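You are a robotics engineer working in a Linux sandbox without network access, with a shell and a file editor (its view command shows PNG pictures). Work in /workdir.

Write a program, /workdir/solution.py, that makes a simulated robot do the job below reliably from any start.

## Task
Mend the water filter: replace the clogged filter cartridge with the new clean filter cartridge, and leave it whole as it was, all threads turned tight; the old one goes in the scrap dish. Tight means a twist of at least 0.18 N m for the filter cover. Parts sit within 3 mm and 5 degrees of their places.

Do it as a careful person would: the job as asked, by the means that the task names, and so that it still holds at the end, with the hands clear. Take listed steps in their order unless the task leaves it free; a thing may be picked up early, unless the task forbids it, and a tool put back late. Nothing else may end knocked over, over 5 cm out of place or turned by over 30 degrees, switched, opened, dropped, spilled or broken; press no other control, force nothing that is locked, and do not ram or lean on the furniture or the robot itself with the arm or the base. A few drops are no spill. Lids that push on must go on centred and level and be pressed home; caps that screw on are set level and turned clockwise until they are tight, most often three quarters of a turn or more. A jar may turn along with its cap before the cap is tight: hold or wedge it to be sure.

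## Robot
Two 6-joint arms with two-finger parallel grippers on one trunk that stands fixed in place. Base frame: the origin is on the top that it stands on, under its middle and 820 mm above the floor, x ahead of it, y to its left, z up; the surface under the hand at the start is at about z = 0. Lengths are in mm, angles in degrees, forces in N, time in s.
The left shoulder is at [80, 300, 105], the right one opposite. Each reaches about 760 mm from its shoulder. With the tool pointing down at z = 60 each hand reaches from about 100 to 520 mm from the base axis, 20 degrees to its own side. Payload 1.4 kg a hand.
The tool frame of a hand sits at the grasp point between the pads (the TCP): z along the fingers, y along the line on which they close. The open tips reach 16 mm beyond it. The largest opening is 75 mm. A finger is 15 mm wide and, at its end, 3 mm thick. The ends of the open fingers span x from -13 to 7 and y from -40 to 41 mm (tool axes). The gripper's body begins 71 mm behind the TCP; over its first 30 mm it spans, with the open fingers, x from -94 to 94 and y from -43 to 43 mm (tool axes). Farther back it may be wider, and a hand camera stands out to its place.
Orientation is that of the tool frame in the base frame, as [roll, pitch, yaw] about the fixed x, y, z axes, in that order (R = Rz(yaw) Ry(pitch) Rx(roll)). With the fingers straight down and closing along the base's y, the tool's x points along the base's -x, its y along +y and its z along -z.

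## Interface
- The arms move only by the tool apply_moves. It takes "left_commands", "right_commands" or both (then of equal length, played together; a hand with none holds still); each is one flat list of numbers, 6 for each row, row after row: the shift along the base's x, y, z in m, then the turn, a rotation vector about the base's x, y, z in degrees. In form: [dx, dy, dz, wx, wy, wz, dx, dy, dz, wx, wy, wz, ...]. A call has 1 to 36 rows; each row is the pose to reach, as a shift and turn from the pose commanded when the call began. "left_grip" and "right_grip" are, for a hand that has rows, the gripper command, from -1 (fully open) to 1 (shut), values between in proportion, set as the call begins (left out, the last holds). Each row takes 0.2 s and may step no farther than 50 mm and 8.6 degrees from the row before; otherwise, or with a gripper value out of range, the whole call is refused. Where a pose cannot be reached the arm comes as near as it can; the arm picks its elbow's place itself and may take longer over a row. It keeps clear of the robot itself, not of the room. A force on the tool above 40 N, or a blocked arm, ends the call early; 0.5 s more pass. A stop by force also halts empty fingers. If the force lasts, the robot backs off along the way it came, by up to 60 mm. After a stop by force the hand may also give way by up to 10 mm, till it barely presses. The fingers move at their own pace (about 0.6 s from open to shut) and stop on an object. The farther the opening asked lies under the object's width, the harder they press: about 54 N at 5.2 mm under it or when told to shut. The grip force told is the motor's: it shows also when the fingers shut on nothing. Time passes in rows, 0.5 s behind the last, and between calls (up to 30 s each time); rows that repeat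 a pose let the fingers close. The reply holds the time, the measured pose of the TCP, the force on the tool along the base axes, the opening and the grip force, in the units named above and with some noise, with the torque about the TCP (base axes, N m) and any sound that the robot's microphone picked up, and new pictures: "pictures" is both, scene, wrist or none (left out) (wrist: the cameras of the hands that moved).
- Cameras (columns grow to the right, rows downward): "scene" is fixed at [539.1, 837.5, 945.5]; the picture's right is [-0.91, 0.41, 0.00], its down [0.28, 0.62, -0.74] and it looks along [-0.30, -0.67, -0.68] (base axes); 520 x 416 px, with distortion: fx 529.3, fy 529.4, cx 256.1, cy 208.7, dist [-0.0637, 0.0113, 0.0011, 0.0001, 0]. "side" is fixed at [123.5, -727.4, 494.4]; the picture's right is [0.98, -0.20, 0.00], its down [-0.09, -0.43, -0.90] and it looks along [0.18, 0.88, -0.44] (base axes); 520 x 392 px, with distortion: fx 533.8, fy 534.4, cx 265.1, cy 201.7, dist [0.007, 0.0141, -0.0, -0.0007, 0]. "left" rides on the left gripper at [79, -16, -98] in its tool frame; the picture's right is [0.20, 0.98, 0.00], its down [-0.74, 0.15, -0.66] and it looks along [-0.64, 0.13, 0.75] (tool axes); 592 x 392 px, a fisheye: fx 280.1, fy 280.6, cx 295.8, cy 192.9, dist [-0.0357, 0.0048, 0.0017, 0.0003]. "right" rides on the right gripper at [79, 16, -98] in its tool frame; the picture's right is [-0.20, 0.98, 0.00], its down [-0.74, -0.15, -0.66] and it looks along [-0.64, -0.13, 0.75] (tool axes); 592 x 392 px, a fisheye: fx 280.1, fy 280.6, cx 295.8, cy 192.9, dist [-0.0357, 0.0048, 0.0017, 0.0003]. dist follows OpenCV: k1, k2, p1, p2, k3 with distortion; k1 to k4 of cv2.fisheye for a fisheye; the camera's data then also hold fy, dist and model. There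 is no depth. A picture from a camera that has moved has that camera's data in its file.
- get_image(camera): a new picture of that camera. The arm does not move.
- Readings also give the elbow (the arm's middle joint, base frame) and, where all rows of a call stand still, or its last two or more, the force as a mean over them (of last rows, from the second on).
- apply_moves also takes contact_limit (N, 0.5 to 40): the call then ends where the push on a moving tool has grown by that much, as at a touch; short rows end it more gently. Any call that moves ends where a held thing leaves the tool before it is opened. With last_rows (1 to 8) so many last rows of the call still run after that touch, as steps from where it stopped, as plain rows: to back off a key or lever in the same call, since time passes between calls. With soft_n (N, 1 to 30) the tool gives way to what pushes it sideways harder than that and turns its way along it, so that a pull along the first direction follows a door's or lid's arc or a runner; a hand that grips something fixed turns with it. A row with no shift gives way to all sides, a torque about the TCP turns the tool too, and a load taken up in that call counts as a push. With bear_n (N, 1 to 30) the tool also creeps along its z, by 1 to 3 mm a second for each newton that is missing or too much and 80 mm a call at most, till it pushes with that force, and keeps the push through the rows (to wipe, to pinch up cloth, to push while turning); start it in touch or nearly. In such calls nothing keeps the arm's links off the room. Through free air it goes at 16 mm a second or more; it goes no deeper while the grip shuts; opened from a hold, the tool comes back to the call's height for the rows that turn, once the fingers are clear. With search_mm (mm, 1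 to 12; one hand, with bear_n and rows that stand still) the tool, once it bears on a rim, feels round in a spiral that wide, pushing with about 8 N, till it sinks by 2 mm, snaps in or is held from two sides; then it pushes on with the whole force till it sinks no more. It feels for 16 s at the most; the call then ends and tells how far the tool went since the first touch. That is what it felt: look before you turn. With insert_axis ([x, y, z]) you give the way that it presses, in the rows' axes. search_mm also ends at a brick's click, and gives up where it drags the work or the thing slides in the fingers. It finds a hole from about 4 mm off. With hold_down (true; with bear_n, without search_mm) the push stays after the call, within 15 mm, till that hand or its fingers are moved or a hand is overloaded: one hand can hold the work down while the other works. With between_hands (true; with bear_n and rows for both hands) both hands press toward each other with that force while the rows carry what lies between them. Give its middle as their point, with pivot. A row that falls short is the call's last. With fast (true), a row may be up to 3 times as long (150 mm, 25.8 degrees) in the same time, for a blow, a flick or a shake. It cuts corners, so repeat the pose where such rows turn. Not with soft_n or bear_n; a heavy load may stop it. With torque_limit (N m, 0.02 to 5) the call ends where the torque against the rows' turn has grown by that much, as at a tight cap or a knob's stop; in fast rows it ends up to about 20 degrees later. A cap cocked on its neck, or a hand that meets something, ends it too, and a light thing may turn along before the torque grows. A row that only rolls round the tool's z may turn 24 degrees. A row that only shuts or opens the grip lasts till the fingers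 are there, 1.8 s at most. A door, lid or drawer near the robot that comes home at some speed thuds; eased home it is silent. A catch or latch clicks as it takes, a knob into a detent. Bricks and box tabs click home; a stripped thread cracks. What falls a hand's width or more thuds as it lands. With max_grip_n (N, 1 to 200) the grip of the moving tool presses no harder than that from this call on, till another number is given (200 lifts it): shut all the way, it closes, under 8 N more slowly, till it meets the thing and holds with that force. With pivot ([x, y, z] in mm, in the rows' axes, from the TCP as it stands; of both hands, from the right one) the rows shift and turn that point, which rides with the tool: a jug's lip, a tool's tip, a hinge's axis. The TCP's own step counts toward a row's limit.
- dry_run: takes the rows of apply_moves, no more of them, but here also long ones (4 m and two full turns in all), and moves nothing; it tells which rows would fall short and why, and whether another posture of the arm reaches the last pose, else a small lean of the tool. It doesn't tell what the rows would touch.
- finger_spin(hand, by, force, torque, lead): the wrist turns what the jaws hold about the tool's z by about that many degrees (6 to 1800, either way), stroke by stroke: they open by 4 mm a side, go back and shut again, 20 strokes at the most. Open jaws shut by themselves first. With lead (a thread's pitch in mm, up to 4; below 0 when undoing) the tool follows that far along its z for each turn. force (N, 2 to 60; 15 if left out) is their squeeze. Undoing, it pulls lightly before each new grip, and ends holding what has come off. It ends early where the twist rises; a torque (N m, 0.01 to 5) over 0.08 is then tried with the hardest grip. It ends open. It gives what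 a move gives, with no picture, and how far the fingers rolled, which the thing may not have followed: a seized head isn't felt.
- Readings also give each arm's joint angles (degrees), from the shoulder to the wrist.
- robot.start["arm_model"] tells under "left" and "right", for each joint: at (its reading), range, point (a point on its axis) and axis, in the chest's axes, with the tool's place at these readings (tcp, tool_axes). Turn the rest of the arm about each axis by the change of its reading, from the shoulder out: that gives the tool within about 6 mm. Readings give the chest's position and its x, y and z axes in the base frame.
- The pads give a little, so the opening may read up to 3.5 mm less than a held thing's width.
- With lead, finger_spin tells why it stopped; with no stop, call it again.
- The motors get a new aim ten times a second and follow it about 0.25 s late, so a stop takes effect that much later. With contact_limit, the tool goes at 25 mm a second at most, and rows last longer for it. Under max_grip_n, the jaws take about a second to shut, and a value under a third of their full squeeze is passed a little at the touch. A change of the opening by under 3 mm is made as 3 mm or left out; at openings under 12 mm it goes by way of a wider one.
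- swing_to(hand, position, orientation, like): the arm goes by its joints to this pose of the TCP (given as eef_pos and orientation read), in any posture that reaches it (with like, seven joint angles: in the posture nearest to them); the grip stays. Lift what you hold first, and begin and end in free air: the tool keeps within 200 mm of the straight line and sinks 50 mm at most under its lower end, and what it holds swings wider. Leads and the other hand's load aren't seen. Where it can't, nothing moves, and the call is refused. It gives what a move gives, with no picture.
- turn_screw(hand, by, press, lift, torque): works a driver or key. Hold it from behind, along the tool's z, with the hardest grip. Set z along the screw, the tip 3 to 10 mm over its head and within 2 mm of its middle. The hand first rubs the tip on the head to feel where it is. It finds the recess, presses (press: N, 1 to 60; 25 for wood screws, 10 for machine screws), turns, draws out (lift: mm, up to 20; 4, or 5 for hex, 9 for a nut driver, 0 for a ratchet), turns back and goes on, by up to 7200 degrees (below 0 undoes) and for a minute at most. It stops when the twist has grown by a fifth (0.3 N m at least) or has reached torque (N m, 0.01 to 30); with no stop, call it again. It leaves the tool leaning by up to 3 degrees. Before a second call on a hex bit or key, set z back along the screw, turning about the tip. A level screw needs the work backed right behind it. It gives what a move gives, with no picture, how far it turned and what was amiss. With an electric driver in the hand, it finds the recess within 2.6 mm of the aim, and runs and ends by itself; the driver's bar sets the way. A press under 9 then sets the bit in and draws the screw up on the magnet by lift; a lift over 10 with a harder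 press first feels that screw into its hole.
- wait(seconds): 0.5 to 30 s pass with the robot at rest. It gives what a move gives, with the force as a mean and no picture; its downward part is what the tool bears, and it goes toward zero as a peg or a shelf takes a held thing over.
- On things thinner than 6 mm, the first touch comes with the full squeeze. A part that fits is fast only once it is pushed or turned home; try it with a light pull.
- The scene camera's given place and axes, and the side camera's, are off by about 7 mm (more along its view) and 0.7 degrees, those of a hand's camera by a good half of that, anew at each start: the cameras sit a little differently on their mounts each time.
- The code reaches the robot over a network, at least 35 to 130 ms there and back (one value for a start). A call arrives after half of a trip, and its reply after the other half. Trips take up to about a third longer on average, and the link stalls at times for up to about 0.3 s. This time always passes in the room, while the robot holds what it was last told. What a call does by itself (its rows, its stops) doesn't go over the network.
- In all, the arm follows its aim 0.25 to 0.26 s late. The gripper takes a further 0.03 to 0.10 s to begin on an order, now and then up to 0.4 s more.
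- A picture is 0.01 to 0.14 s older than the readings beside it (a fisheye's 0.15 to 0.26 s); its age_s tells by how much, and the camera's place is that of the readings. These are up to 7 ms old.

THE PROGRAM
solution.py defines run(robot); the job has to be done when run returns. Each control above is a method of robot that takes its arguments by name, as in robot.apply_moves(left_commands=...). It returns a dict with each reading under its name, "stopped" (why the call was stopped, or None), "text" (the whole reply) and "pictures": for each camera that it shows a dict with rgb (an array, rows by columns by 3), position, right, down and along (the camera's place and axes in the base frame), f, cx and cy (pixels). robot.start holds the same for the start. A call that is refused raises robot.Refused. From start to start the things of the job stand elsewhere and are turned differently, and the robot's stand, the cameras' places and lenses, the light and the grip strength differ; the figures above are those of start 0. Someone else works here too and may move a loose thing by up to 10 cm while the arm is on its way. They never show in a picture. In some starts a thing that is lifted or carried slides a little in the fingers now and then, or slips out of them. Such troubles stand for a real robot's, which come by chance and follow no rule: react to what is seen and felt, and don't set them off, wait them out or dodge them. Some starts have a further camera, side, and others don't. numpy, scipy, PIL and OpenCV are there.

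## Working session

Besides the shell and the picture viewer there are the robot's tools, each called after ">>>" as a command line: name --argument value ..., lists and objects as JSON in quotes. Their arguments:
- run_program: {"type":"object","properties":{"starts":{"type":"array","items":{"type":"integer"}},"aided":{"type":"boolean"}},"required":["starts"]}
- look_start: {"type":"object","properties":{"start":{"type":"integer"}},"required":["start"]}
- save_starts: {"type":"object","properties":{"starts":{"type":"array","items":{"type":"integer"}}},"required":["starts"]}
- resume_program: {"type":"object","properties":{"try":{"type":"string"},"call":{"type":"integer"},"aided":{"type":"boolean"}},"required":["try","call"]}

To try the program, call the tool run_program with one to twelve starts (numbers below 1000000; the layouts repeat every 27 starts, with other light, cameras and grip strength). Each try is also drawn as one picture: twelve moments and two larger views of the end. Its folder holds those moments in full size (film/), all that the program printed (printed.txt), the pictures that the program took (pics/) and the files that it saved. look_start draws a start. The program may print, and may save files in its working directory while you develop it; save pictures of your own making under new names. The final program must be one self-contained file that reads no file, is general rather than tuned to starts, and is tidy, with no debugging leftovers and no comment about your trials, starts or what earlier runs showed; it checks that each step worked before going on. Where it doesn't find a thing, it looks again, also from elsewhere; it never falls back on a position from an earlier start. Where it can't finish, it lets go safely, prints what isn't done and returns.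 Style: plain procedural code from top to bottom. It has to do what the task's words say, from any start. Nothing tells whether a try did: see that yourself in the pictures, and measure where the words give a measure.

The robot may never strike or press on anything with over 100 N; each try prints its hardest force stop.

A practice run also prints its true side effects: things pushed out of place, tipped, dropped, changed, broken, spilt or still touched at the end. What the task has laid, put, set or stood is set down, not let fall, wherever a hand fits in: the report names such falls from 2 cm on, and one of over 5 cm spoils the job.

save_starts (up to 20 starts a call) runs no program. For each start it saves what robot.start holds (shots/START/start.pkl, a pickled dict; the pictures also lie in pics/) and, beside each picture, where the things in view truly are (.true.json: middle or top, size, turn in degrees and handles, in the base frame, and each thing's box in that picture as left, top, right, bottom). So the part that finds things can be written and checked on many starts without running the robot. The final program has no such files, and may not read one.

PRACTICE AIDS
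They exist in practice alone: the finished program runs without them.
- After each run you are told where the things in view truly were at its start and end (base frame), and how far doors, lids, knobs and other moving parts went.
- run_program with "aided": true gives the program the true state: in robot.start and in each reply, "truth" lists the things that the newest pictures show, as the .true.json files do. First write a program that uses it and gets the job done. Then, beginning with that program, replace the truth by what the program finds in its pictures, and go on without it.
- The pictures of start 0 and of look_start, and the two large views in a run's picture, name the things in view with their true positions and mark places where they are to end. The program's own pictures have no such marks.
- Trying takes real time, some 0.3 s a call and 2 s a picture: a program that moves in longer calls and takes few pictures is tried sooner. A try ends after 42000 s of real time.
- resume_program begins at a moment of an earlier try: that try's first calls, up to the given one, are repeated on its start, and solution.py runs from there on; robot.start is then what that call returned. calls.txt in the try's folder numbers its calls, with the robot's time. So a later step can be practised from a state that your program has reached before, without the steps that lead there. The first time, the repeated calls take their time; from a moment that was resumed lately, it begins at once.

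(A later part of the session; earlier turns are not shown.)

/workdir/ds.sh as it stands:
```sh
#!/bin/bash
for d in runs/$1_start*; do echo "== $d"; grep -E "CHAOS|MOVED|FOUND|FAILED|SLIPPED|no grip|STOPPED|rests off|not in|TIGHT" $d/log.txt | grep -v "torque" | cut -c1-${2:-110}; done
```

>>> run_program --starts '[40,41]' --aided true

```text
start 40: the program ran to its end; ended at 1935 s after 948 calls; force stops 0; side effects: none; picture: runs/030_start40/film.png
truly, at the start (base frame, mm): clean filter cartridge middle [353.0, -151.0, 50.0], turned -89.0 degrees; filter cover middle [302.0, -43.0, 88.0], turned -89.0 degrees; filter scrap top [255.0, 228.0, 16.0], turned -89.0 degrees; roller heater switch middle [447.0, 306.0, 28.0], turned to -0.0 degrees (shut 0.0, open 50.0); rechargeable cell middle [381.0, -366.0, 8.0], turned -69.0 degrees; roller heater lid middle [516.0, 381.0, 102.0], turned to -0.0 degrees (shut 0.0, open 95.0); wax heat dial middle [422.0, 155.0, 40.0], turned to 0.0 degrees (shut 0.0, open 140.0); hair dryer switch middle [344.0, 427.0, 48.0], turned to -0.0 degrees (shut 0.0, open 50.0); curling wand cord middle [539.0, -280.0, 49.0]; curling wand switch middle [276.0, -366.0, 44.0], turned to -0.0 degrees (shut 0.0, open 50.0); sprung minus contact middle [505.0, -374.0, 24.0], slid to -0.0 (shut 0.0, open 4.0); hair dryer middle [327.0, 394.0, 36.0], turned -89.0 degrees; roller heater middle [517.0, 381.0, 35.0], turned -89.0 degrees; battery charger middle [518.0, -374.0, 14.0], turned -89.0 degrees; scrap dish middle [255.0, 228.0, 22.0], turned -89.0 degrees; wax warmer middle [509.0, 156.0, 38.0], turned -89.0 degrees
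truly, at the end (base frame, mm): clean filter cartridge middle [251.0, -182.0, 33.0], turned 104.0 degrees; mesh strainer middle [253.0, 106.0, 17.0], turned 50.0 degrees; filter gasket middle [235.0, 35.0, 15.0], turned 88.0 degrees; filter cover middle [301.0, 28.0, 51.0], turned -173.0 degrees; clogged filter cartridge middle [318.0, 141.0, 33.0], turned -58.0 degrees; filter scrap top [256.0, 228.0, 16.0], turned -89.0 degrees; hair dryer switch middle [344.0, 427.0, 48.0], turned to -0.0 degrees (shut 0.0, open 50.0); hair dryer middle [327.0, 394.0, 36.0], turned -89.0 degrees; hot roller middle [350.0, 485.0, 30.0], turned 91.0 degrees; curling wand switch middle [276.0, -366.0, 44.0], turned to -0.0 degrees (shut 0.0, open 50.0); water filter housing middle [302.0, -43.0, 38.0], turned -87.0 degrees; roller heater lid middle [516.0, 381.0, 102.0], turned to -0.0 degrees (shut 0.0, open 95.0); roller heater switch middle [447.0, 306.0, 28.0], turned to -0.0 degrees (shut 0.0, open 50.0); scrap dish middle [256.0, 228.0, 22.0], turned -89.0 degrees; rechargeable cell middle [381.0, -366.0, 8.0], turned -69.0 degrees; curling wand middle [282.0, -466.0, 18.0], turned -89.0 degrees
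truly, parts that move: roller heater switch turns from 0 (shut) to 50 (open) degrees: -0 at the start, -0 to -0 on the way, -0 at the end; roller heater lid turns from 0 (shut) to 95 (open) degrees: -0 at the start, -0 to -0 on the way, -0 at the end; wax heat dial turns from 0 (shut) to 140 (open) degrees: 0 at the start, 0 to 0 on the way, 0 at the end; hair dryer switch turns from 0 (shut) to 50 (open) degrees: -0 at the start, -0 to -0 on the way, -0 at the end; curling wand switch turns from 0 (shut) to 50 (open) degrees: -0 at the start, -0 to -0 on the way, -0 at the end; sprung minus contact slides from 0 (shut) to 4 (open) mm: -0 at the start, -0 to -0 on the way, -0 at the end; nail lamp button slides from 0 (shut) to 3 (open) mm: -0 at the start, -0 to -0 on the way, -0 at the end; cleaner start button slides from 0 (shut) to 3 (open) mm: -0 at the start, -0 to -0 on the way, -0 at the end

start 41: the program ran to its end; ended at 1078 s after 643 calls; force stops 0; side effects: none; picture: runs/030_start41/film.png
truly, at the start (base frame, mm): clean filter cartridge middle [354.0, -168.0, 50.0], turned -87.0 degrees; filter cover middle [298.0, -63.0, 88.0], turned -87.0 degrees; filter scrap top [239.0, 206.0, 16.0], turned -87.0 degrees; roller heater switch middle [426.0, 292.0, 28.0], turned to -0.0 degrees (shut 0.0, open 50.0); roller heater lid middle [492.0, 371.0, 102.0], turned to -0.0 degrees (shut 0.0, open 95.0); rechargeable cell middle [392.0, -382.0, 8.0], turned -67.0 degrees; roller heater middle [492.0, 371.0, 35.0], turned -87.0 degrees; curling wand switch middle [287.0, -387.0, 44.0], turned to -0.0 degrees (shut 0.0, open 50.0); hair dryer switch middle [317.0, 409.0, 48.0], turned to -0.0 degrees (shut 0.0, open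 50.0); curling wand cord middle [546.0, -288.0, 49.0]; wax heat dial middle [408.0, 141.0, 40.0], turned to 0.0 degrees (shut 0.0, open 140.0); hair dryer middle [302.0, 375.0, 36.0], turned -87.0 degrees; battery charger middle [530.0, -383.0, 14.0], turned -87.0 degrees; wax warmer middle [496.0, 146.0, 38.0], turned -87.0 degrees; toothbrush charger middle [554.0, -241.0, 17.0], turned -87.0 degrees; curling wand middle [298.0, -487.0, 18.0], turned -87.0 degrees
truly, at the end (base frame, mm): clean filter cartridge middle [411.0, -27.0, 29.0], turned -148.0 degrees; mesh strainer middle [251.0, -34.0, 25.0], turned -150.0 degrees; filter gasket middle [234.0, 2.0, 15.0], turned 73.0 degrees; filter cover middle [146.0, 73.0, 32.0], turned 168.0 degrees; clogged filter cartridge middle [297.0, 105.0, 33.0], turned 123.0 degrees; filter scrap top [239.0, 206.0, 16.0], turned -87.0 degrees; water filter housing middle [298.0, -63.0, 38.0], turned -83.0 degrees; water filter work board middle [289.0, 9.0, 15.0], turned -87.0 degrees; hair dryer switch middle [317.0, 409.0, 48.0], turned to -0.0 degrees (shut 0.0, open 50.0); hair dryer middle [302.0, 375.0, 36.0], turned -87.0 degrees; hot roller middle [321.0, 467.0, 30.0], turned 93.0 degrees; roller heater lid middle [492.0, 371.0, 102.0], turned to -0.0 degrees (shut 0.0, open 95.0); roller heater switch middle [426.0, 292.0, 28.0], turned to -0.0 degrees (shut 0.0, open 50.0); wax heat dial middle [408.0, 141.0, 40.0], turned to 0.0 degrees (shut 0.0, open 140.0); roller heater middle [492.0, 371.0, 35.0], turned -87.0 degrees; nail lamp button middle [541.0, -117.0, 109.0], slid to -0.0 (shut 0.0, open 3.0)
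truly, parts that move: roller heater switch turns from 0 (shut) to 50 (open) degrees: -0 at the start, -0 to -0 on the way, -0 at the end; roller heater lid turns from 0 (shut) to 95 (open) degrees: -0 at the start, -0 to -0 on the way, -0 at the end; curling wand switch turns from 0 (shut) to 50 (open) degrees: -0 at the start, -0 to -0 on the way, -0 at the end; hair dryer switch turns from 0 (shut) to 50 (open) degrees: -0 at the start, -0 to -0 on the way, -0 at the end; wax heat dial turns from 0 (shut) to 140 (open) degrees: 0 at the start, 0 to 0 on the way, 0 at the end; nail lamp button slides from 0 (shut) to 3 (open) mm: -0 at the start, -0 to -0 on the way, -0 at the end; cleaner start button slides from 0 (shut) to 3 (open) mm: -0 at the start, -0 to -0 on the way, -0 at the end; ultrasonic cleaner lid turns from 0 (shut) to 100 (open) degrees: -0 at the start, -0 to -0 on the way, -0 at the end
The old cartridge slipped out of the fingers.
```

```bash
cd /workdir && ./ds.sh 030
```

```text
== runs/030_start40
[77 c52] CHAOS drop new cartridge [   6.76 -105.4    35.  ] 42.75267388318902
[97 c68] FOUND new cartridge [ -74.15 -126.13   33.83] 91
[129 c90] FAILED new cartridge Trouble("a place is out of the arm's reach")
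[357 c197] CHAOS drop cover [ 31.24 193.72  38.19] 36.715538987686095
[396 c218] FOUND cover [-6.16 92.93 64.95] 87
[1177 c448] NOTE no grip cover 0.0 [ 0.45  0.13 -2.99]
[1273 c482] FAILED cover Trouble('the cover could not be gripped')
[1311 c504] CHAOS drop gasket [ 29.23 -47.81 105.18] 0.1648333405727725
[1316 c510] FOUND gasket [ 31.81 -47.42  12.  ] 0
[1403 c559] NOTE rests off [-65.72  79.06  18.32] 12.0
[1406 c562] NOTE rests off [-66.44  78.54  18.54] 12.0
[1410 c565] NOTE rests off [-66.86  78.71  18.15] 12.0
[1415 c571] MOVED gasket mat [-66.21  78.64  12.  ] 0
[1426 c580] NOTE no grip gasket 38.2 [-6.18 -2.24 10.15]
[1439 c591] NOTE no grip gasket 38.2 [-6.91  0.42  8.88]
[1455 c604] NOTE no grip gasket 38.3 [-7.32 -0.41  9.17]
[1470 c617] NOTE no grip gasket 38.3 [-7.41  0.62  8.57]
[1483 c628] NOTE no grip gasket 38.2 [-5.37 -1.53  9.51]
[1496 c639] NOTE no grip gasket 38.2 [-6.17 -1.37  8.83]
[1512 c652] NOTE no grip gasket 38.3 [-6.1  -2.18  8.68]
[1527 c665] NOTE no grip gasket 38.3 [-6.8  -1.31  8.72]
[1532 c669] FAILED gasket Trouble('the gasket could not be gripped')
[1568 c697] CHAOS drop strainer [-47.53  30.18 103.95] 0.17564566824104894
[1580 c706] FOUND strainer [-48.4   32.11  12.  ] 0
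[1656 c757] MOVED strainer mat [-47.18 133.79  12.  ] 0
[1683 c778] CHAOS drop strainer [-46.37  -1.16 104.83] 0.23991342542609667
[1688 c784] FOUND strainer [-73.95  -1.56  12.  ] 0
[1730 c812] NOTE rests off [-43.93 150.33  20.32] 12.0
[1738 c820] MOVED strainer mat [-47.32 149.78  12.  ] 0
[1770 c843] CHAOS drop old cartridge [-38.05 -99.23  23.01] 13.916973438347673
[1800 c862] FOUND old cartridge [-37.75 -89.95  12.28] 1
[1847 c898] MOVED old cartridge mat [  34.91 -119.82   12.  ] 1
[1873 c917] CHAOS drop old cartridge [-31.39 162.54  25.08] 13.98166862288188
[1929 c946] FAILED old cartridge Trouble('the old cartridge is not to be found')
== runs/030_start41
[84 c54] CHAOS drop new cartridge [  4.39 172.57  32.18] 42.239785124699466
[104 c70] FOUND new cartridge [-50.39 118.67  33.  ] 89
[158 c105] MOVED new cartridge astray [ 57.37 114.81  43.69] 101
[234 c140] NOTE rests off [  62.02 -109.55   24.58] 12.0
[238 c143] NOTE rests off [  58.56 -110.17   25.36] 12.0
[242 c146] NOTE rests off [  52.25 -112.98   26.2 ] 12.0
[261 c162] MOVED new cartridge astray [93.89 32.03 33.  ] 102
[261 c162] FAILED new cartridge Trouble('the new cartridge is out of reach')
[501 c271] CHAOS drop cover [ 39.83 -84.8   37.7 ] 36.17999512093432
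[523 c287] FOUND cover [  9.23 -88.72  47.73] 94
[584 c322] MOVED cover mat [ -27.05 -104.16   12.  ] 0
[617 c343] CHAOS drop cover [-31.73  98.31  39.87] 37.47767271884167
[622 c349] FOUND cover [305.7 221.5   0. ] 1
[622 c349] FAILED cover Trouble('the cover is out of reach')
[678 c386] CHAOS drop gasket [  8.3   47.18 103.46] 0.6066822416701592
[683 c392] FOUND gasket [ 8.15 72.89 12.  ] 0
[768 c436] MOVED gasket mat [-56.45  73.81  12.  ] 0
[794 c454] CHAOS drop gasket [-46.71  21.35 104.3 ] 0.556329923040373
[799 c460] FOUND gasket [-45.25  14.59  12.  ] 0
[871 c508] NOTE rests off [-56.03  73.18   7.38] 12.0
[876 c514] MOVED gasket mat [-59.62  68.69  12.  ] 0
[907 c536] CHAOS drop strainer [-42.85  33.89 106.37] 0.42628647223499117
[926 c550] FOUND strainer [-47.54  34.63  28.48] 52
[926 c550] FAILED strainer Trouble('the strainer is out of reach')
[957 c571] CHAOS drop old cartridge [-41.96 132.31  25.58] 14.795882311380572
[974 c582] FOUND old cartridge [-42.76 134.72  12.  ] 1
[989 c595] STOPPED stopped in row 7 (right hand): the held thing left the tool; the commanded pose is now the 
[992 c596] SLIPPED old cartridge [-41.57 136.28 103.19] 0.0
[1044 c622] MOVED old cartridge astray [35.3   4.59 45.68] 97
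[1075 c641] FAILED old cartridge Trouble('the old cartridge is out of reach')
```

```bash
cd /workdir && ls && wc -l src/*.py && cat src/1_head.py src/2_*.py
```

```text
__pycache__
an1.py
an2.py
an3.py
an4.py
an5.py
an6.py
build.sh
cal.py
chaos.py
dev.py
drill.py
ds.sh
e1.py
e2.py
e3.py
e4.py
e5.py
e6.py
e7.py
ed.py
final.py
kin.py
lg.sh
lib0.py
mont.py
off.py
pics
plot.py
runs
shots
sm.sh
solution.py
src
start0
t1.py
t10.py
t11.py
t12.py
t13.py
t14.py
t15.py
t16.py
t17.py
t18.py
t19.py
t2.py
t20.py
t21.py
t22.py
t23.py
t24.py
t25.py
t26.py
t27.py
t3.py
t4.py
t5.py
t6.py
t7.py
t8.py
t9.py
tmp
v.py
vis0.py
  128 src/1_head.py
  120 src/2_arm.py
  235 src/3_eye.py
  104 src/4_moves.py
  220 src/5_parts.py
  423 src/6_hands.py
  164 src/7_job.py
 1394 total
"""Replace the cartridge of the water filter with the right hand.

The cover is unscrewed and stood aside, the gasket and the strainer are taken off the old cartridge, the cartridges are
swapped, and everything goes back in the reverse order. All places come from the hand's camera.

Lengths are in mm and angles in degrees. Poses are 4 x 4 matrices. Unless said otherwise they are given in the board's
frame: origin on the table under the filter's axis, z up, y along the board towards the end that carries the dish.
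"""
import cv2
import numpy as np
from numpy.linalg import inv, norm
from scipy.ndimage import gaussian_filter1d, map_coordinates
from scipy.spatial.transform import Rotation

# The work board: mat (x from, x to, y from, y to), socket block (half x, half y, top) and pegs (x, y, radius, top).
MAT = (-99.2, 88.8, -197.9, 340.7)
MAT_Z, MAT_MIDDLE = 12.0, (-5.0, 70.0)
BLOCK = (39.3, 43.3, 22.7)
PEGS = ((-25.1, -163.8, 15.0, 29.0), (-77.3, -93.5, 9.0, 29.0))
DISH_HALF, DISH_FLOOR, DISH_TOP = 55.0, 16.0, 32.0

# The filter: its housing, the top of the stub of a cartridge in it, the shut cover's height, and the thread.
HOUSING_RADIUS, HOUSING_TOP, STUB_TOP = 29.0, 64.0, 106.0
SHUT_Z, THREAD_PITCH = 49.0, 3.0

# One stroke of the wrist on the cover, and the twist in N m that is surely over 0.18 despite the joints' friction.
STROKE, TIGHT_TWIST = 160.0, 0.5

# The parts, each with its origin in the middle of its underside.
#   radius, length: its round body; neck, height: the radius and the top of what stands out above that
#   seat, entry: its height on the filter's axis, and that of what it must slip over or into on its way there
#   aside: where on the mat it is stood by choice
#   tips, depth, pitch, force: the fingertips' height on it, the length that they grip, their lean and their squeeze
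#   face: the ring by which it is sought (colour, inner radius, outer radius, height)
#   rims: round edges (radius, below 0 for a hole's; height; which half shows); walls: (radius, from, to)
#   marks: circles of a known colour (colour, radius, height, whether on a wall); sure: the share of edges that must show
CARTRIDGE = dict(radius=21.0, length=60.0, neck=4.5, height=76.0, seat=30.0, entry=HOUSING_TOP, aside=(45, -110),
                 tips=41.0, depth=19.0, force=30, sure=0.45, walls=((4.5, 61.0, 75.0), (20.5, 2.0, 50.0)),
                 rims=((20.7, 59.7, "both"), (20.7, 52.5, "near"), (4.3, 76.0, "far"), (20.8, 0.0, "near")))
PARTS = {
    "cover": dict(radius=32.0, length=60.0, neck=18.5, height=78.0, seat=58.0, entry=HOUSING_TOP, aside=(-35, -105),
                  tips=30.0, depth=20.0, pitch=10, force=200, face=("not mat", 0, 32, 56), sure=0.45,
                  rims=((-5.0, 78.0, "both"), (32.0, 0.0, "near")), walls=((32.0, 2.0, 50.0),),
                  marks=(("not white", 2.5, 78, False), ("not mat", 25, 58, False), ("not black", 11, 78, False),
                         ("not brown", 32, 25, True))),
    "gasket": dict(radius=12.5, length=5.0, neck=0.0, height=5.0, seat=99.0, entry=STUB_TOP, aside=(-58, 78),
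                   tips=0.5, depth=4.0, pitch=5, force=6, face=("red", 6.5, 12.5, 5), sure=0.55,
                   rims=((12.5, 5.0, "far"), (12.5, 0.0, "near"), (-5.5, 5.0, "near")), walls=(),
                   marks=(("red", 9, 5, False),)),
    "strainer": dict(radius=21.0, length=9.0, neck=0.0, height=9.0, seat=90.0, entry=STUB_TOP, aside=(-50, 135),
                     tips=2.5, depth=6.0, pitch=5, force=15, face=("white", 17, 21, 7), sure=0.67,
                     rims=((21.2, 9.0, "far"), (21.2, 0.0, "near"), (-19.0, 9.0, "near"), (-5.3, 9.0, "near")), walls=(),
                     marks=(("white", 20, 9, False), ("not red", 10, 12, False))),
    "old cartridge": dict(CARTRIDGE, pitch=35, face=("brown", 0, 17, 25),
                          marks=(("tan", 13, 60, False), ("tan", 21, 56, True), ("brown", 21, 44, True))),
    "new cartridge": dict(CARTRIDGE, pitch=5, face=("blue", 0, 21, 60),
                          marks=(("blue", 13, 60, False), ("blue", 21, 56, True), ("not blue", 21, 44, True))),
}

# The gripper: how far the fingertips lie beyond the TCP, the widest opening, the room it should have, and its fingers.
TIP, FULL_GAP, ROOM = 16.0, 75.0, 10.0
JOINTS = [0, 1, 3, 4, 5, 6]
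FINGERS = (((7, -20, -43), (7, -14.7, -31), (7, -6, -2), (7, -2.7, 14.5), (7, 0, 15), (-4.5, 0, 15), (-20, 0, -3),
            (-34.7, 0, -22), (-44, 0, -37), (-55, -10, -71), (7, -30, -71)),
           ((7, 30, -71), (-50, 10, -71), (-37, 0, -40), (-26.4, 0, -25.3), (-16.3, 0, -3.4), (-3.2, 0, 13.7),
            (7, 0, 14.5), (7, 2.5, 14.7), (7, 5.8, -2.9), (7, 11, -20), (7, 20, -43)))

# Turns of the hand away from its easiest direction, in the order of choice, and the most that it leans on a part.
YAW_CHOICES = np.array(sorted(range(96, -97, -12), key=abs))
MOST_PITCH = 55

# Places to look over the board and its surroundings from (x, y, turn of the hand).
STATIONS = ((-40, -30, 0), (-20, 120, 0), (-30, -160, -30), (70, -20, 30), (-130, -10, 10), (-130, -100, -20))

ARM = {}
EYE = {}
WORK = {}


class Trouble(Exception):
    """A step did not work and could not be put right."""


class Slipped(Exception):
    """The held part has left the fingers."""


# ---------------------------------------------------------------- poses

def shift(x=0.0, y=0.0, z=0.0):
    pose = np.eye(4)
    pose[:3, 3] = x, y, z
    return pose


def turn(x=0.0, y=0.0, z=0.0):
    pose = np.eye(4)
    pose[:3, :3] = cv2.Rodrigues(np.radians(np.array([x, y, z], float)))[0]
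    return pose


def twist(six):
    return shift(*six[:3]) @ turn(*six[3:6])


def rotation_vector(matrix):
    return Rotation.from_matrix(matrix[:3, :3]).as_rotvec(degrees=True)


def carry_points(pose, points):
    return np.asarray(points, float) @ pose[:3, :3].T + pose[:3, 3]


def blend(first, last, share):
    """The pose that lies this share of the way from first to last."""
    pose = turn(*share * rotation_vector(last[:3, :3] @ first[:3, :3].T)) @ first
    pose[:3, 3] = first[:3, 3] + share * (last[:3, 3] - first[:3, 3])
    return pose


def lean_of(pose):
    return np.degrees(np.arccos(np.clip(pose[2, 2], -1, 1)))


def wrap(angle, period=360.0):
    return (angle + period / 2) % period - period / 2


# ---------------------------------------------------------------- the arm, in its own readings

def set_up_arm(robot):
    model = robot.start["arm_model"]["right"]
    chest = np.array(robot.start["chest position"])
    axes = np.array(model["axis"])[JOINTS]
    left, _, right = np.linalg.svd(np.array(model["tool_axes"]).T)
    tool = shift(*(np.array(model["tcp"]) + chest))
    tool[:3, :3] = left @ right
    ARM.clear()
    ARM.update(at=np.array(model["at"])[JOINTS], range=np.array(model["range"])[JOINTS], tool=tool,
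               axes=axes / norm(axes, axis=1)[:, None], points=np.array(model["point"])[JOINTS] + chest,
               lag=np.array([0.4, 1.2, 0.95, 0.8, 0.8, 0.65]), lead=np.zeros(3))
    ARM["range"][2, 0] = max(ARM["range"][2, 0], 35.0)
    take_readings(robot.start)
    ARM["command"] = ARM["joints"].copy()


def forward(joints, slopes=False):
    """The tool's pose in the base frame, and if asked its change for each degree of each joint."""
    pose, axes, points = np.eye(4), [], []
    for axis, point, angle in zip(ARM["axes"], ARM["points"], joints - ARM["at"]):
        axes.append(pose[:3, :3] @ axis)
        points.append(pose[:3, :3] @ point + pose[:3, 3])
        link = turn(*axis * angle)
        link[:3, 3] = point - link[:3, :3] @ point
        pose = pose @ link
    pose = pose @ ARM["tool"]
    if not slopes:
        return pose
    return pose, np.vstack([np.radians(np.cross(axes, pose[:3, 3] - np.array(points))).T, np.array(axes).T])


def inverse(pose, joints):
    """The joint angles near the given ones that bring the tool to a pose of the base frame, or None."""
    joints = np.array(joints, float)
    for _ in range(40):
        now, slopes = forward(joints, True)
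        error = np.r_[pose[:3, 3] - now[:3, 3], rotation_vector(pose[:3, :3] @ now[:3, :3].T)]
        if norm(error) < 0.005:
            return joints
        step = np.linalg.solve(slopes.T @ slopes + 1e-4 * np.eye(6), slopes.T @ error)
        joints += step * min(1.0, 20.0 / np.abs(step).max())
    return None


def take_readings(reply):
    pose = shift(*reply["right_eef_pos"])
    pose[:3, :3] = Rotation.from_euler("xyz", reply["right_orientation"], degrees=True).as_matrix()
    read = np.array(reply["right_joint angles"])[JOINTS]
    solved = inverse(pose, read)
    ARM.update(reply=reply, pose=pose, joints=read if solved is None else solved, gap=reply["right_finger_gap"])


def send(robot, commands, **options):
    """Play joint commands as rows. Tells whether all of them ran."""
    steps = [ARM["command"]]
    for command in commands:
        last = steps[-1]
        first, second = forward(last), forward(command)
        spin = rotation_vector(inv(first) @ second)
        count = int(max(norm(second[:3, 3] - first[:3, 3]) / 45, norm(spin) / 8)) + 1
        steps += [last + (command - last) * (k + 1) / count for k in range(count)]
    steps = steps[1:]
    while steps:
        origin, rows = forward(ARM["command"]), []
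        for command in steps[:36]:
            pose = forward(command)
            spin = rotation_vector(pose[:3, :3] @ origin[:3, :3].T)
            if norm(spin) > 170:
                break
            rows.append(np.r_[(pose[:3, 3] - origin[:3, 3]) / 1000, spin])
        reply = robot.apply_moves(right_commands=np.ravel(rows).tolist(), **options)
        take_readings(reply)
        ARM["command"], steps = np.array(steps[len(rows) - 1]), steps[len(rows):]
        if reply["stopped"] or "out of reach" in reply["text"]:
            ARM["command"] = ARM["joints"].copy()
            return False
    return True


def pause(robot):
    take_readings(robot.wait(seconds=0.5))


def follow(robot, path, free=True, **options):
    """Run the joints through a path, each led by as much as its friction holds it back. In free air, learn that lag."""
    track = np.vstack([ARM["joints"], path])
    travel = np.diff(track, axis=0)
    side = np.clip((travel + np.vstack([travel[1:], travel[-1:]])) / 0.1, -1, 1)
    last_way = track[-1] - track[-4]
    side[-2:] = np.clip(last_way / 0.1, -1, 1)
    shoulder_load = [min(-forward(joints, True)[1][2, 1], 7.7) / 6 for joints in path]
    side[:, 1] *= shoulder_load
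    done = send(robot, path + side * ARM["lag"], **options)
    lost = "left the tool" in ARM["reply"]["text"]
    pause(robot)
    if WORK["held"] and (lost or ARM["gap"] < 2 * PARTS[WORK["held"]]["radius"] - 8):
        raise Slipped
    if done and free:
        ARM["lag"] += 0.12 * (np.abs(last_way) > 0.3) * side[-1] * np.clip(track[-1] - ARM["joints"], -0.6, 0.6)
    return done


def eased(count):
    """Shares of a way for so many rows, with a gentle beginning and end."""
    share = np.arange(1, count + 1) / count
    return share - 0.6 * np.sin(2 * np.pi * share) / (2 * np.pi)


def set_gap(robot, gap, force=200):
    """Move the fingers, with the joints slack in the middle of their friction, and wait till they stand."""
    send(robot, [ARM["joints"]] * 3, right_grip=float(np.clip(1 - 2 * gap / FULL_GAP, -1, 1)), max_grip_n=force)
    for _ in range(8):
        before = ARM["gap"]
        pause(robot)
        if abs(ARM["gap"] - before) < 0.3:
            break
```

```bash
cd /workdir && cat src/3_*.py
```

```text
# ---------------------------------------------------------------- the hand's camera

def set_up_eye(robot):
    """Begin the estimate of 24 errors: the board's pose, the joints' zeros, the camera's mount and the joints' play."""
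    picture = robot.start["pictures"]["right"]
    left, _, right = np.linalg.svd(np.array([picture["right"], picture["down"], picture["along"]]).T)
    camera = shift(*picture["position"])
    camera[:3, :3] = left @ right
    spread = [15, 15, 1, 0.2, 0.2, 3] + [1.5] * 6 + [3, 3, 3, 0.6, 0.6, 0.6] + [0.2] * 6
    EYE.clear()
    EYE.update(lens=picture, mount=inv(ARM["pose"]) @ camera, board=np.eye(4), errors=np.zeros(24),
               doubt=np.diag(np.square(spread, dtype=float)), mat=np.array([115.0, 138.0, 138.0]))


def tool_pose(joints, errors=None):
    errors = EYE["errors"] if errors is None else errors
    return inv(EYE["board"] @ twist(errors[:6])) @ forward(joints + errors[6:12] + errors[18:])


def camera_mount(errors=None):
    return EYE["mount"] @ twist((EYE["errors"] if errors is None else errors)[12:18])


def to_pixels(camera, points):
    lens = EYE["lens"]
    x, y, z = np.moveaxis(carry_points(inv(camera), points), -1, 0)
    radius = np.hypot(x, y) + 1e-9
    angle = np.arctan2(radius, z)
    scale = angle * np.polyval(np.r_[lens["dist"][::-1], 1.0], angle ** 2) / radius
    return np.stack([lens["cx"] + lens["f"] * scale * x, lens["cy"] + lens["fy"] * scale * y], axis=-1)


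def sample(image, pixels):
    if image.ndim == 3:
        return np.stack([sample(image[..., k], pixels) for k in range(3)], axis=-1)
    return map_coordinates(image, [pixels[..., 1], pixels[..., 0]], order=1, mode="constant")


def ramp(value, low, high):
    return np.clip((value - low) / (high - low), 0.0, 1.0)


def strokes(corners, step):
    """Points along a chain of straight lines, each paired with one a little farther on."""
    corners, points = np.array(corners, float), []
    for first, last in zip(corners, corners[1:]):
        count = max(1, int(norm(last - first) / step))
        on = first + ((np.arange(count) + 0.5) / count)[:, None] * (last - first)
        points.append([on, on + 0.1 * (last - first) / norm(last - first)])
    return np.concatenate(points, axis=1)


def circle(radius, z, count=60):
    angles = -np.arange(count) * 2 * np.pi / count - np.array([[0.0], [0.01]])
    return np.stack([radius * np.cos(angles), radius * np.sin(angles), z + 0 * angles], axis=-1)


def finger_outlines(gap):
    """The two fingers' outlines in the tool frame, as the camera sees them."""
    return [np.array(corners) + [0, side * gap / 2, 0] for side, corners in zip((-1, 1), FINGERS)]


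def silhouette(camera, name, pose):
    """The corners of a patch of the picture that covers a part."""
    part = PARTS[name]
    rims = ((part["radius"], -2), (part["radius"], part["length"] + 4), (part["neck"], part["height"]))
    points = carry_points(pose, np.vstack([circle(radius + 3, z)[0] for radius, z in rims]))
    return cv2.convexHull(to_pixels(camera, points).round().astype(np.int32))


def mat_colours(view):
    """The colours that show where the mat is."""
    xs, ys = np.meshgrid(np.linspace(MAT[0] + 8, MAT[1] - 8, 24), np.linspace(MAT[2] + 8, MAT[3] - 8, 70))
    pixels = to_pixels(view["camera"], np.stack([xs, ys, MAT_Z + 0 * xs], axis=-1))
    return sample(view["raw"], pixels)[sample(view["open"], pixels) > 0.99] + 10


def colour_maps(view):
    """How much each pixel looks like each thing, with the mat as the measure of light and colour."""
    seen = mat_colours(view)
    tint = np.log(seen / EYE["mat"])
    seen = seen[(np.ptp(tint, axis=1) < 0.25) & (np.abs(tint[:, 1]) < 0.9)]
    if len(seen) > 40:
        EYE["mat"] = np.median(seen, axis=0)
    view["rgb"] = (view["raw"] + 10) / EYE["mat"]
    red, light, blue = np.moveaxis(np.log(view["rgb"]), -1, 0)
    red, blue = red - light, blue - light
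    mat = ramp(np.hypot(red, blue), 0.24, 0.14) * ramp(light, -1.0, -0.7) * ramp(light, 0.45, 0.3)
    maps = dict(mat=mat, dark=ramp(light, -0.3, -0.55), black=ramp(light, -1.2, -1.7),
                brown=ramp(light, -0.55, -0.85) * ramp(red, 0.3, 0.45) * ramp(red, 0.95, 0.8),
                wood=ramp(red - blue, 0.12, 0.28) * ramp(light, -0.6, -0.3),
                red=ramp(red + blue + 0.15 * light, 0.1, 0.28) * ramp(red, 0.4, 0.55),
                blue=ramp(blue - red, 0.15, 0.4),
                white=ramp(light + blue, -0.4, 0.1) * ramp(red - blue, 0.65, 0.45) * ramp(red + light / 5, 0.04, 0.11),
                tan=ramp(red - blue, 0.3, 0.5) * ramp(red, 1.2, 0.95),
                yellow=ramp(-blue - red, 0.35, 0.55) * ramp(red, -0.15, -0.05))
    maps.update({"not " + colour: 1 - share for colour, share in maps.items()})
    slope = np.hypot(*(norm(cv2.Sobel(view["rgb"], -1, *order), axis=2) for order in ((1, 0), (0, 1))))
    view.update(maps, contrast=cv2.GaussianBlur(np.sqrt(np.minimum(slope, 1.5)), (0, 0), 0.8) * view["clear"])


def take_view(robot):
    raw = robot.get_image(camera="right")["pictures"]["right"]["rgb"].astype(float)
    return make_view(raw)


def make_view(raw):
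    rows, columns = np.indices(raw.shape[:2])
    clear = (np.hypot(columns - EYE["lens"]["cx"], rows - EYE["lens"]["cy"]) < 288) & (rows < 305)
    clear = np.pad(clear[3:-3, 3:-3], 3).astype(np.uint8)
    for outline in finger_outlines(ARM["gap"]):
        corners = to_pixels(camera_mount(), strokes(outline, 3)[0]).round().astype(np.int32)
        cv2.fillPoly(clear, [corners], 0)
        cv2.polylines(clear, [corners], True, 0, 5)
    unhidden = clear.copy()
    if WORK.get("held"):
        cv2.fillConvexPoly(unhidden, silhouette(camera_mount(), WORK["held"], WORK["in hand"]), 0)
    view = dict(raw=raw, clear=clear.astype(float), open=unhidden.astype(float),
                camera=tool_pose(ARM["joints"]) @ camera_mount())
    colour_maps(view)
    return view


def find_edges(view, looks, outline, reach):
    """Seek across an outline for a step between looks, a list of pairs of maps for its inner and its outer side.

    Gives the edges, their normals, and which of them are good."""
    along = outline[1] - outline[0]
    normals = np.c_[along[:, 1], -along[:, 0]] / (norm(along, axis=1)[:, None] + 1e-12)
    steps = np.arange(-reach - 3, reach + 3.1, 0.5)
    line = outline[0][:, None] + steps[None, :, None] * normals[:, None]
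    slope = norm(gaussian_filter1d(sample(view["rgb"], line), 1.5, axis=1, order=1), axis=2)
    before, after = np.roll(slope, 1, axis=1), np.roll(slope, -1, axis=1)
    merit = sum(np.roll(sample(inner, line), 3, axis=1) * np.roll(sample(outer, line), -4, axis=1)
                for inner, outer in looks)
    merit *= (slope >= before) & (slope > after) & (np.abs(steps) <= reach)
    merit *= ramp(slope, 0.01, 0.08) * (1 - 0.4 * np.abs(steps) / reach)
    best = np.arange(len(line)), merit.argmax(axis=1)
    bend = np.minimum(before[best] - 2 * slope[best] + after[best], -1e-9)
    offsets = steps[best[1]] + 0.25 * np.clip((before[best] - after[best]) / bend, -1, 1)
    return outline[0] + offsets[:, None] * normals, normals, merit[best] > 0.12


def fit_outline(view, looks, draw, mean, doubt, reaches, noise=0.6):
    """Bring an outline onto the picture's edges. draw(values) gives its pixels; mean and doubt are the prior.

    Gives the values, their covariance, and which of the outline's points lie on an edge."""
    values, prior = np.array(mean, float), inv(doubt)
    for reach in reaches:
        edges, normals, good = find_edges(view, looks, draw(values), reach)
        for _ in range(3):
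            tries = values + np.vstack([np.zeros(len(values)), 0.01 * np.eye(len(values))])
            misses = np.array([((draw(each)[0] - edges) * normals).sum(axis=1) for each in tries])
            slopes = (misses[1:] - misses[0]) / 0.01
            weights = good / (1 + (misses[0] / (0.2 * reach)) ** 2) / max(noise, 0.15 * reach) ** 2
            information = prior + (slopes * weights) @ slopes.T
            values -= np.linalg.solve(information, slopes @ (weights * misses[0]) + prior @ (values - mean))
    return values, inv(information), good & (np.abs(misses[0]) < 1.0)


def top_view(camera, image, z, xs, ys):
    grid = np.meshgrid(xs, ys, [z], indexing="ij")
    return sample(image, to_pixels(camera, np.stack(grid, axis=-1)[:, :, 0]))


def fit_fingers(view):
    """Correct the camera's mount by where the fingers show. Tells whether both were seen well."""
    outlines = [strokes(outline, 1.0) for outline in finger_outlines(ARM["gap"])]
    outlines = [outline[:, outline[0, :, 2] > -22] for outline in outlines]
    points = np.concatenate(outlines, axis=1)
    errors, doubt, good = fit_outline(view, [(view["dark"], view["not dark"])],
                                      lambda errors: to_pixels(camera_mount(errors), points),
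                                      EYE["errors"], EYE["doubt"], (24, 16, 10, 5, 3, 2), noise=1.0)
    seen = min(part.mean() for part in np.split(good, [outlines[0].shape[1]])) > 0.6
    if seen:
        EYE.update(errors=errors, doubt=doubt)
    return seen


def board_outline(camera):
    """The borders of the mat: the board's rim, and the outline of the block as seen from the camera."""
    (x0, x1, y0, y1), (x, y, top) = MAT, BLOCK
    parts = [strokes([(x0, y0, MAT_Z), (x0, y1, MAT_Z), (x1, y1, MAT_Z), (x1, y0, MAT_Z), (x0, y0, MAT_Z)], 5)]
    corners = [(-x, -y), (x, -y), (x, y), (-x, y), (-x, -y)]
    facing = [camera[1, 3] < -y, camera[0, 3] > x, camera[1, 3] > y, camera[0, 3] < -x]
    for first, last, faces in zip(corners, corners[1:], facing):
        z = MAT_Z if faces else top
        parts.append(strokes([(*first, z), (*last, z)], 4))
    return np.concatenate(parts, axis=1)


def fit_board(view, reaches):
    """Correct the errors by where the mat's borders show. Tells whether enough of them was seen."""
    mean, doubt = EYE["errors"].copy(), EYE["doubt"].copy()
    mean[18:] = doubt[18:] = doubt[:, 18:] = 0
    doubt += np.diag(np.square([0.5, 0.5, 0.1, 0.03, 0.03, 0.1] + [0.02] * 6 + [0.0] * 6 + [0.2] * 6))
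    points = board_outline(view["camera"])
    points = points[:, sample(view["open"], to_pixels(view["camera"], points[0])) > 0.5]
    errors, doubt, good = fit_outline(
        view, [(view["mat"] * view["open"], view["wood"] * view["open"])],
        lambda errors: to_pixels(tool_pose(ARM["joints"], errors) @ camera_mount(errors), points),
        mean, doubt, reaches)
    view["share"] = good.sum(), len(good)
    if good.sum() < max(25, 0.3 * len(good)):
        return False
    EYE.update(errors=errors, doubt=doubt)
    view["camera"] = tool_pose(ARM["joints"]) @ camera_mount()
    return True


def find_board(view):
    """Search the table for the mat with its block. Tells whether it was found."""
    camera, step, best = forward(ARM["joints"]) @ camera_mount(), 4.0, (0.0, None)
    blueness = np.clip(np.log((view["raw"][..., 2] + 10) / (view["raw"][..., 0] + 10)) + 0.25, -0.25, 0.25)
    xs, ys = np.arange(MAT[0] - 20, MAT[1] + 20, step), np.arange(MAT[2] - 20, MAT[3] - 120, step)
    x, y = np.meshgrid(xs, ys, indexing="ij")
    pattern = np.where((x > MAT[0]) & (x < MAT[1]) & (y > MAT[2]), 1.0, -1.0)
    pattern[(np.abs(x) < BLOCK[0]) & (np.abs(y) < BLOCK[1])] = -1.0
    for yaw in range(-30, 31, 2):
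        table = top_view(turn(z=-yaw) @ camera, blueness * view["clear"], MAT_Z,
                         np.arange(-100, 700, step), np.arange(-600, 500, step))
        scores = cv2.matchTemplate(table.astype(np.float32), pattern.astype(np.float32), cv2.TM_CCOEFF_NORMED)
        row, column = np.unravel_index(scores.argmax(), scores.shape)
        if scores.max() > best[0]:
            best = scores.max(), turn(z=yaw) @ shift(row * step - 100 - xs[0], column * step - 600 - ys[0])
    view["score"] = best[0]
    if best[0] < 0.35:
        return False
    EYE["board"] = best[1]
    view["camera"] = tool_pose(ARM["joints"]) @ camera_mount()
    EYE["mat"] = np.median(np.vstack([mat_colours(view), EYE["mat"]]), axis=0)
    colour_maps(view)
    return fit_board(view, (16, 10, 6, 3, 2))
```

```bash
cd /workdir && cat src/4_*.py
```

```text
# ---------------------------------------------------------------- moves in the board's frame

def hand_pose(point, yaw, pitch):
    """The tool at a point, fingers down and leaning by pitch towards the direction yaw."""
    return shift(*point) @ turn(z=yaw) @ turn(y=180 - pitch)


def tool_now():
    return tool_pose(ARM["joints"])


def outward(point):
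    """The direction from the arm's first joint to a point."""
    way = np.array(point[:2]) - carry_points(inv(EYE["board"]), ARM["points"][0])[:2]
    return np.degrees(np.arctan2(way[1], way[0]))


def joints_for(pose, near=None):
    """The readings at which the tool truly has this pose, or None if it is out of reach."""
    errors = EYE["errors"]
    offsets = errors[6:12] + errors[18:]
    joints = inverse(EYE["board"] @ twist(errors[:6]) @ pose, (ARM["at"] if near is None else near) + offsets)
    if joints is None:
        return None
    joints -= offsets
    return joints if (joints > ARM["range"][:, 0] + 2.5).all() and (joints < ARM["range"][:, 1] - 2.5).all() else None


def within_reach(pose):
    """Whether the arm gets to a pose, and without coming too near to its own foot."""
    return norm(carry_points(EYE["board"], pose[:3, 3])[:2] - ARM["points"][0, :2]) > 170 and joints_for(pose) is not None


def leaning_reach(pose, near):
    """Like joints_for, but the tool leans outward as far as it must to get there."""
    place, yaw = shift(*pose[:3, 3]), outward(pose[:3, 3])
    for lean in range(60):
        joints = joints_for(place @ turn(z=yaw) @ turn(y=-lean) @ turn(z=-yaw) @ inv(place) @ pose, near)
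        if joints is not None:
            return joints
    raise Trouble("a place is out of the arm's reach")


def shares_to(pose, step):
    """The rows' shares of the way to a pose, at about step mm a row."""
    way = inv(tool_now()) @ pose
    return eased(int(max(4, norm(way[:3, 3]) / step, 3 * norm(rotation_vector(way)) / step)) + 1)


def move(robot, pose, step=14.0, **options):
    """Go straight to a pose. Tells whether the move ran to its end."""
    first, path = tool_now(), [ARM["joints"]]
    for share in shares_to(pose, step):
        path.append(leaning_reach(blend(first, pose, share), path[-1]))
    return follow(robot, path[1:], **options)


def glide(robot, pose):
    """Go straight to a pose through free air. The hand turns the way that its joints allow, however far that is."""
    first, last, path = tool_now(), leaning_reach(pose, None), [ARM["joints"]]
    for share in shares_to(pose, 14.0):
        between = tool_pose(path[0] + share * (last - path[0]))
        between[:3, 3] = blend(first, pose, share)[:3, 3]
        path.append(leaning_reach(between, path[-1]))
    follow(robot, path[1:])


def trim(robot, point, goal, across, up):
    """Bring a point of the tool to a goal, to within across and up, with the shoulder and two joints of the wrist.

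    The joints stick and then jump, so one that is off draws back and comes again. The others stay put."""
    used, off = np.eye(6)[[1, 3, 4]], np.zeros(3, bool)
    for attempt in range(10):
        joints = ARM["joints"]
        now = carry_points(tool_pose(joints), point)
        slopes = np.array([carry_points(tool_pose(joints + each), point) - now for each in used])
        angles = np.linalg.solve(slopes.T, goal - now)
        ARM["lead"] = np.clip(ARM["lead"] + 0.3 * off * angles, -0.5, 0.5)
        off = np.abs(angles) * norm(slopes, axis=1) > np.array([up, across, across]) * (1 + 0.1 * attempt)
        say("   trim", now - goal, off, ARM["lead"])
        if not off.any():
            break
        aim = joints + (off * (angles + ARM["lead"])) @ used
        follow(robot, aim - np.outer([1, 1, 1, 0.6, 0.25, 0], (off * [0.6, 1.0, 0.8]) @ used), free=False)


def shoulder_turn(joints, depth):
    """The change of the joints that lowers the tool by depth with the shoulder alone."""
    return np.eye(6)[1] * depth / -forward(joints, True)[1][2, 1]


def sink(robot, depth, **options):
    """Lower the tool with the shoulder alone, so that the other joints stay put."""
    path = ARM["joints"] + np.outer(eased(int(abs(depth) / 3) + 3), shoulder_turn(ARM["joints"], depth))
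    follow(robot, path, free=False, **options)


def look(robot):
    """Take a picture and correct the hand's pose by it."""
    view = take_view(robot)
    view["placed"] = fit_board(view, (8, 4, 2)) or fit_board(view, (24, 14, 8, 4, 2))
    return view
```

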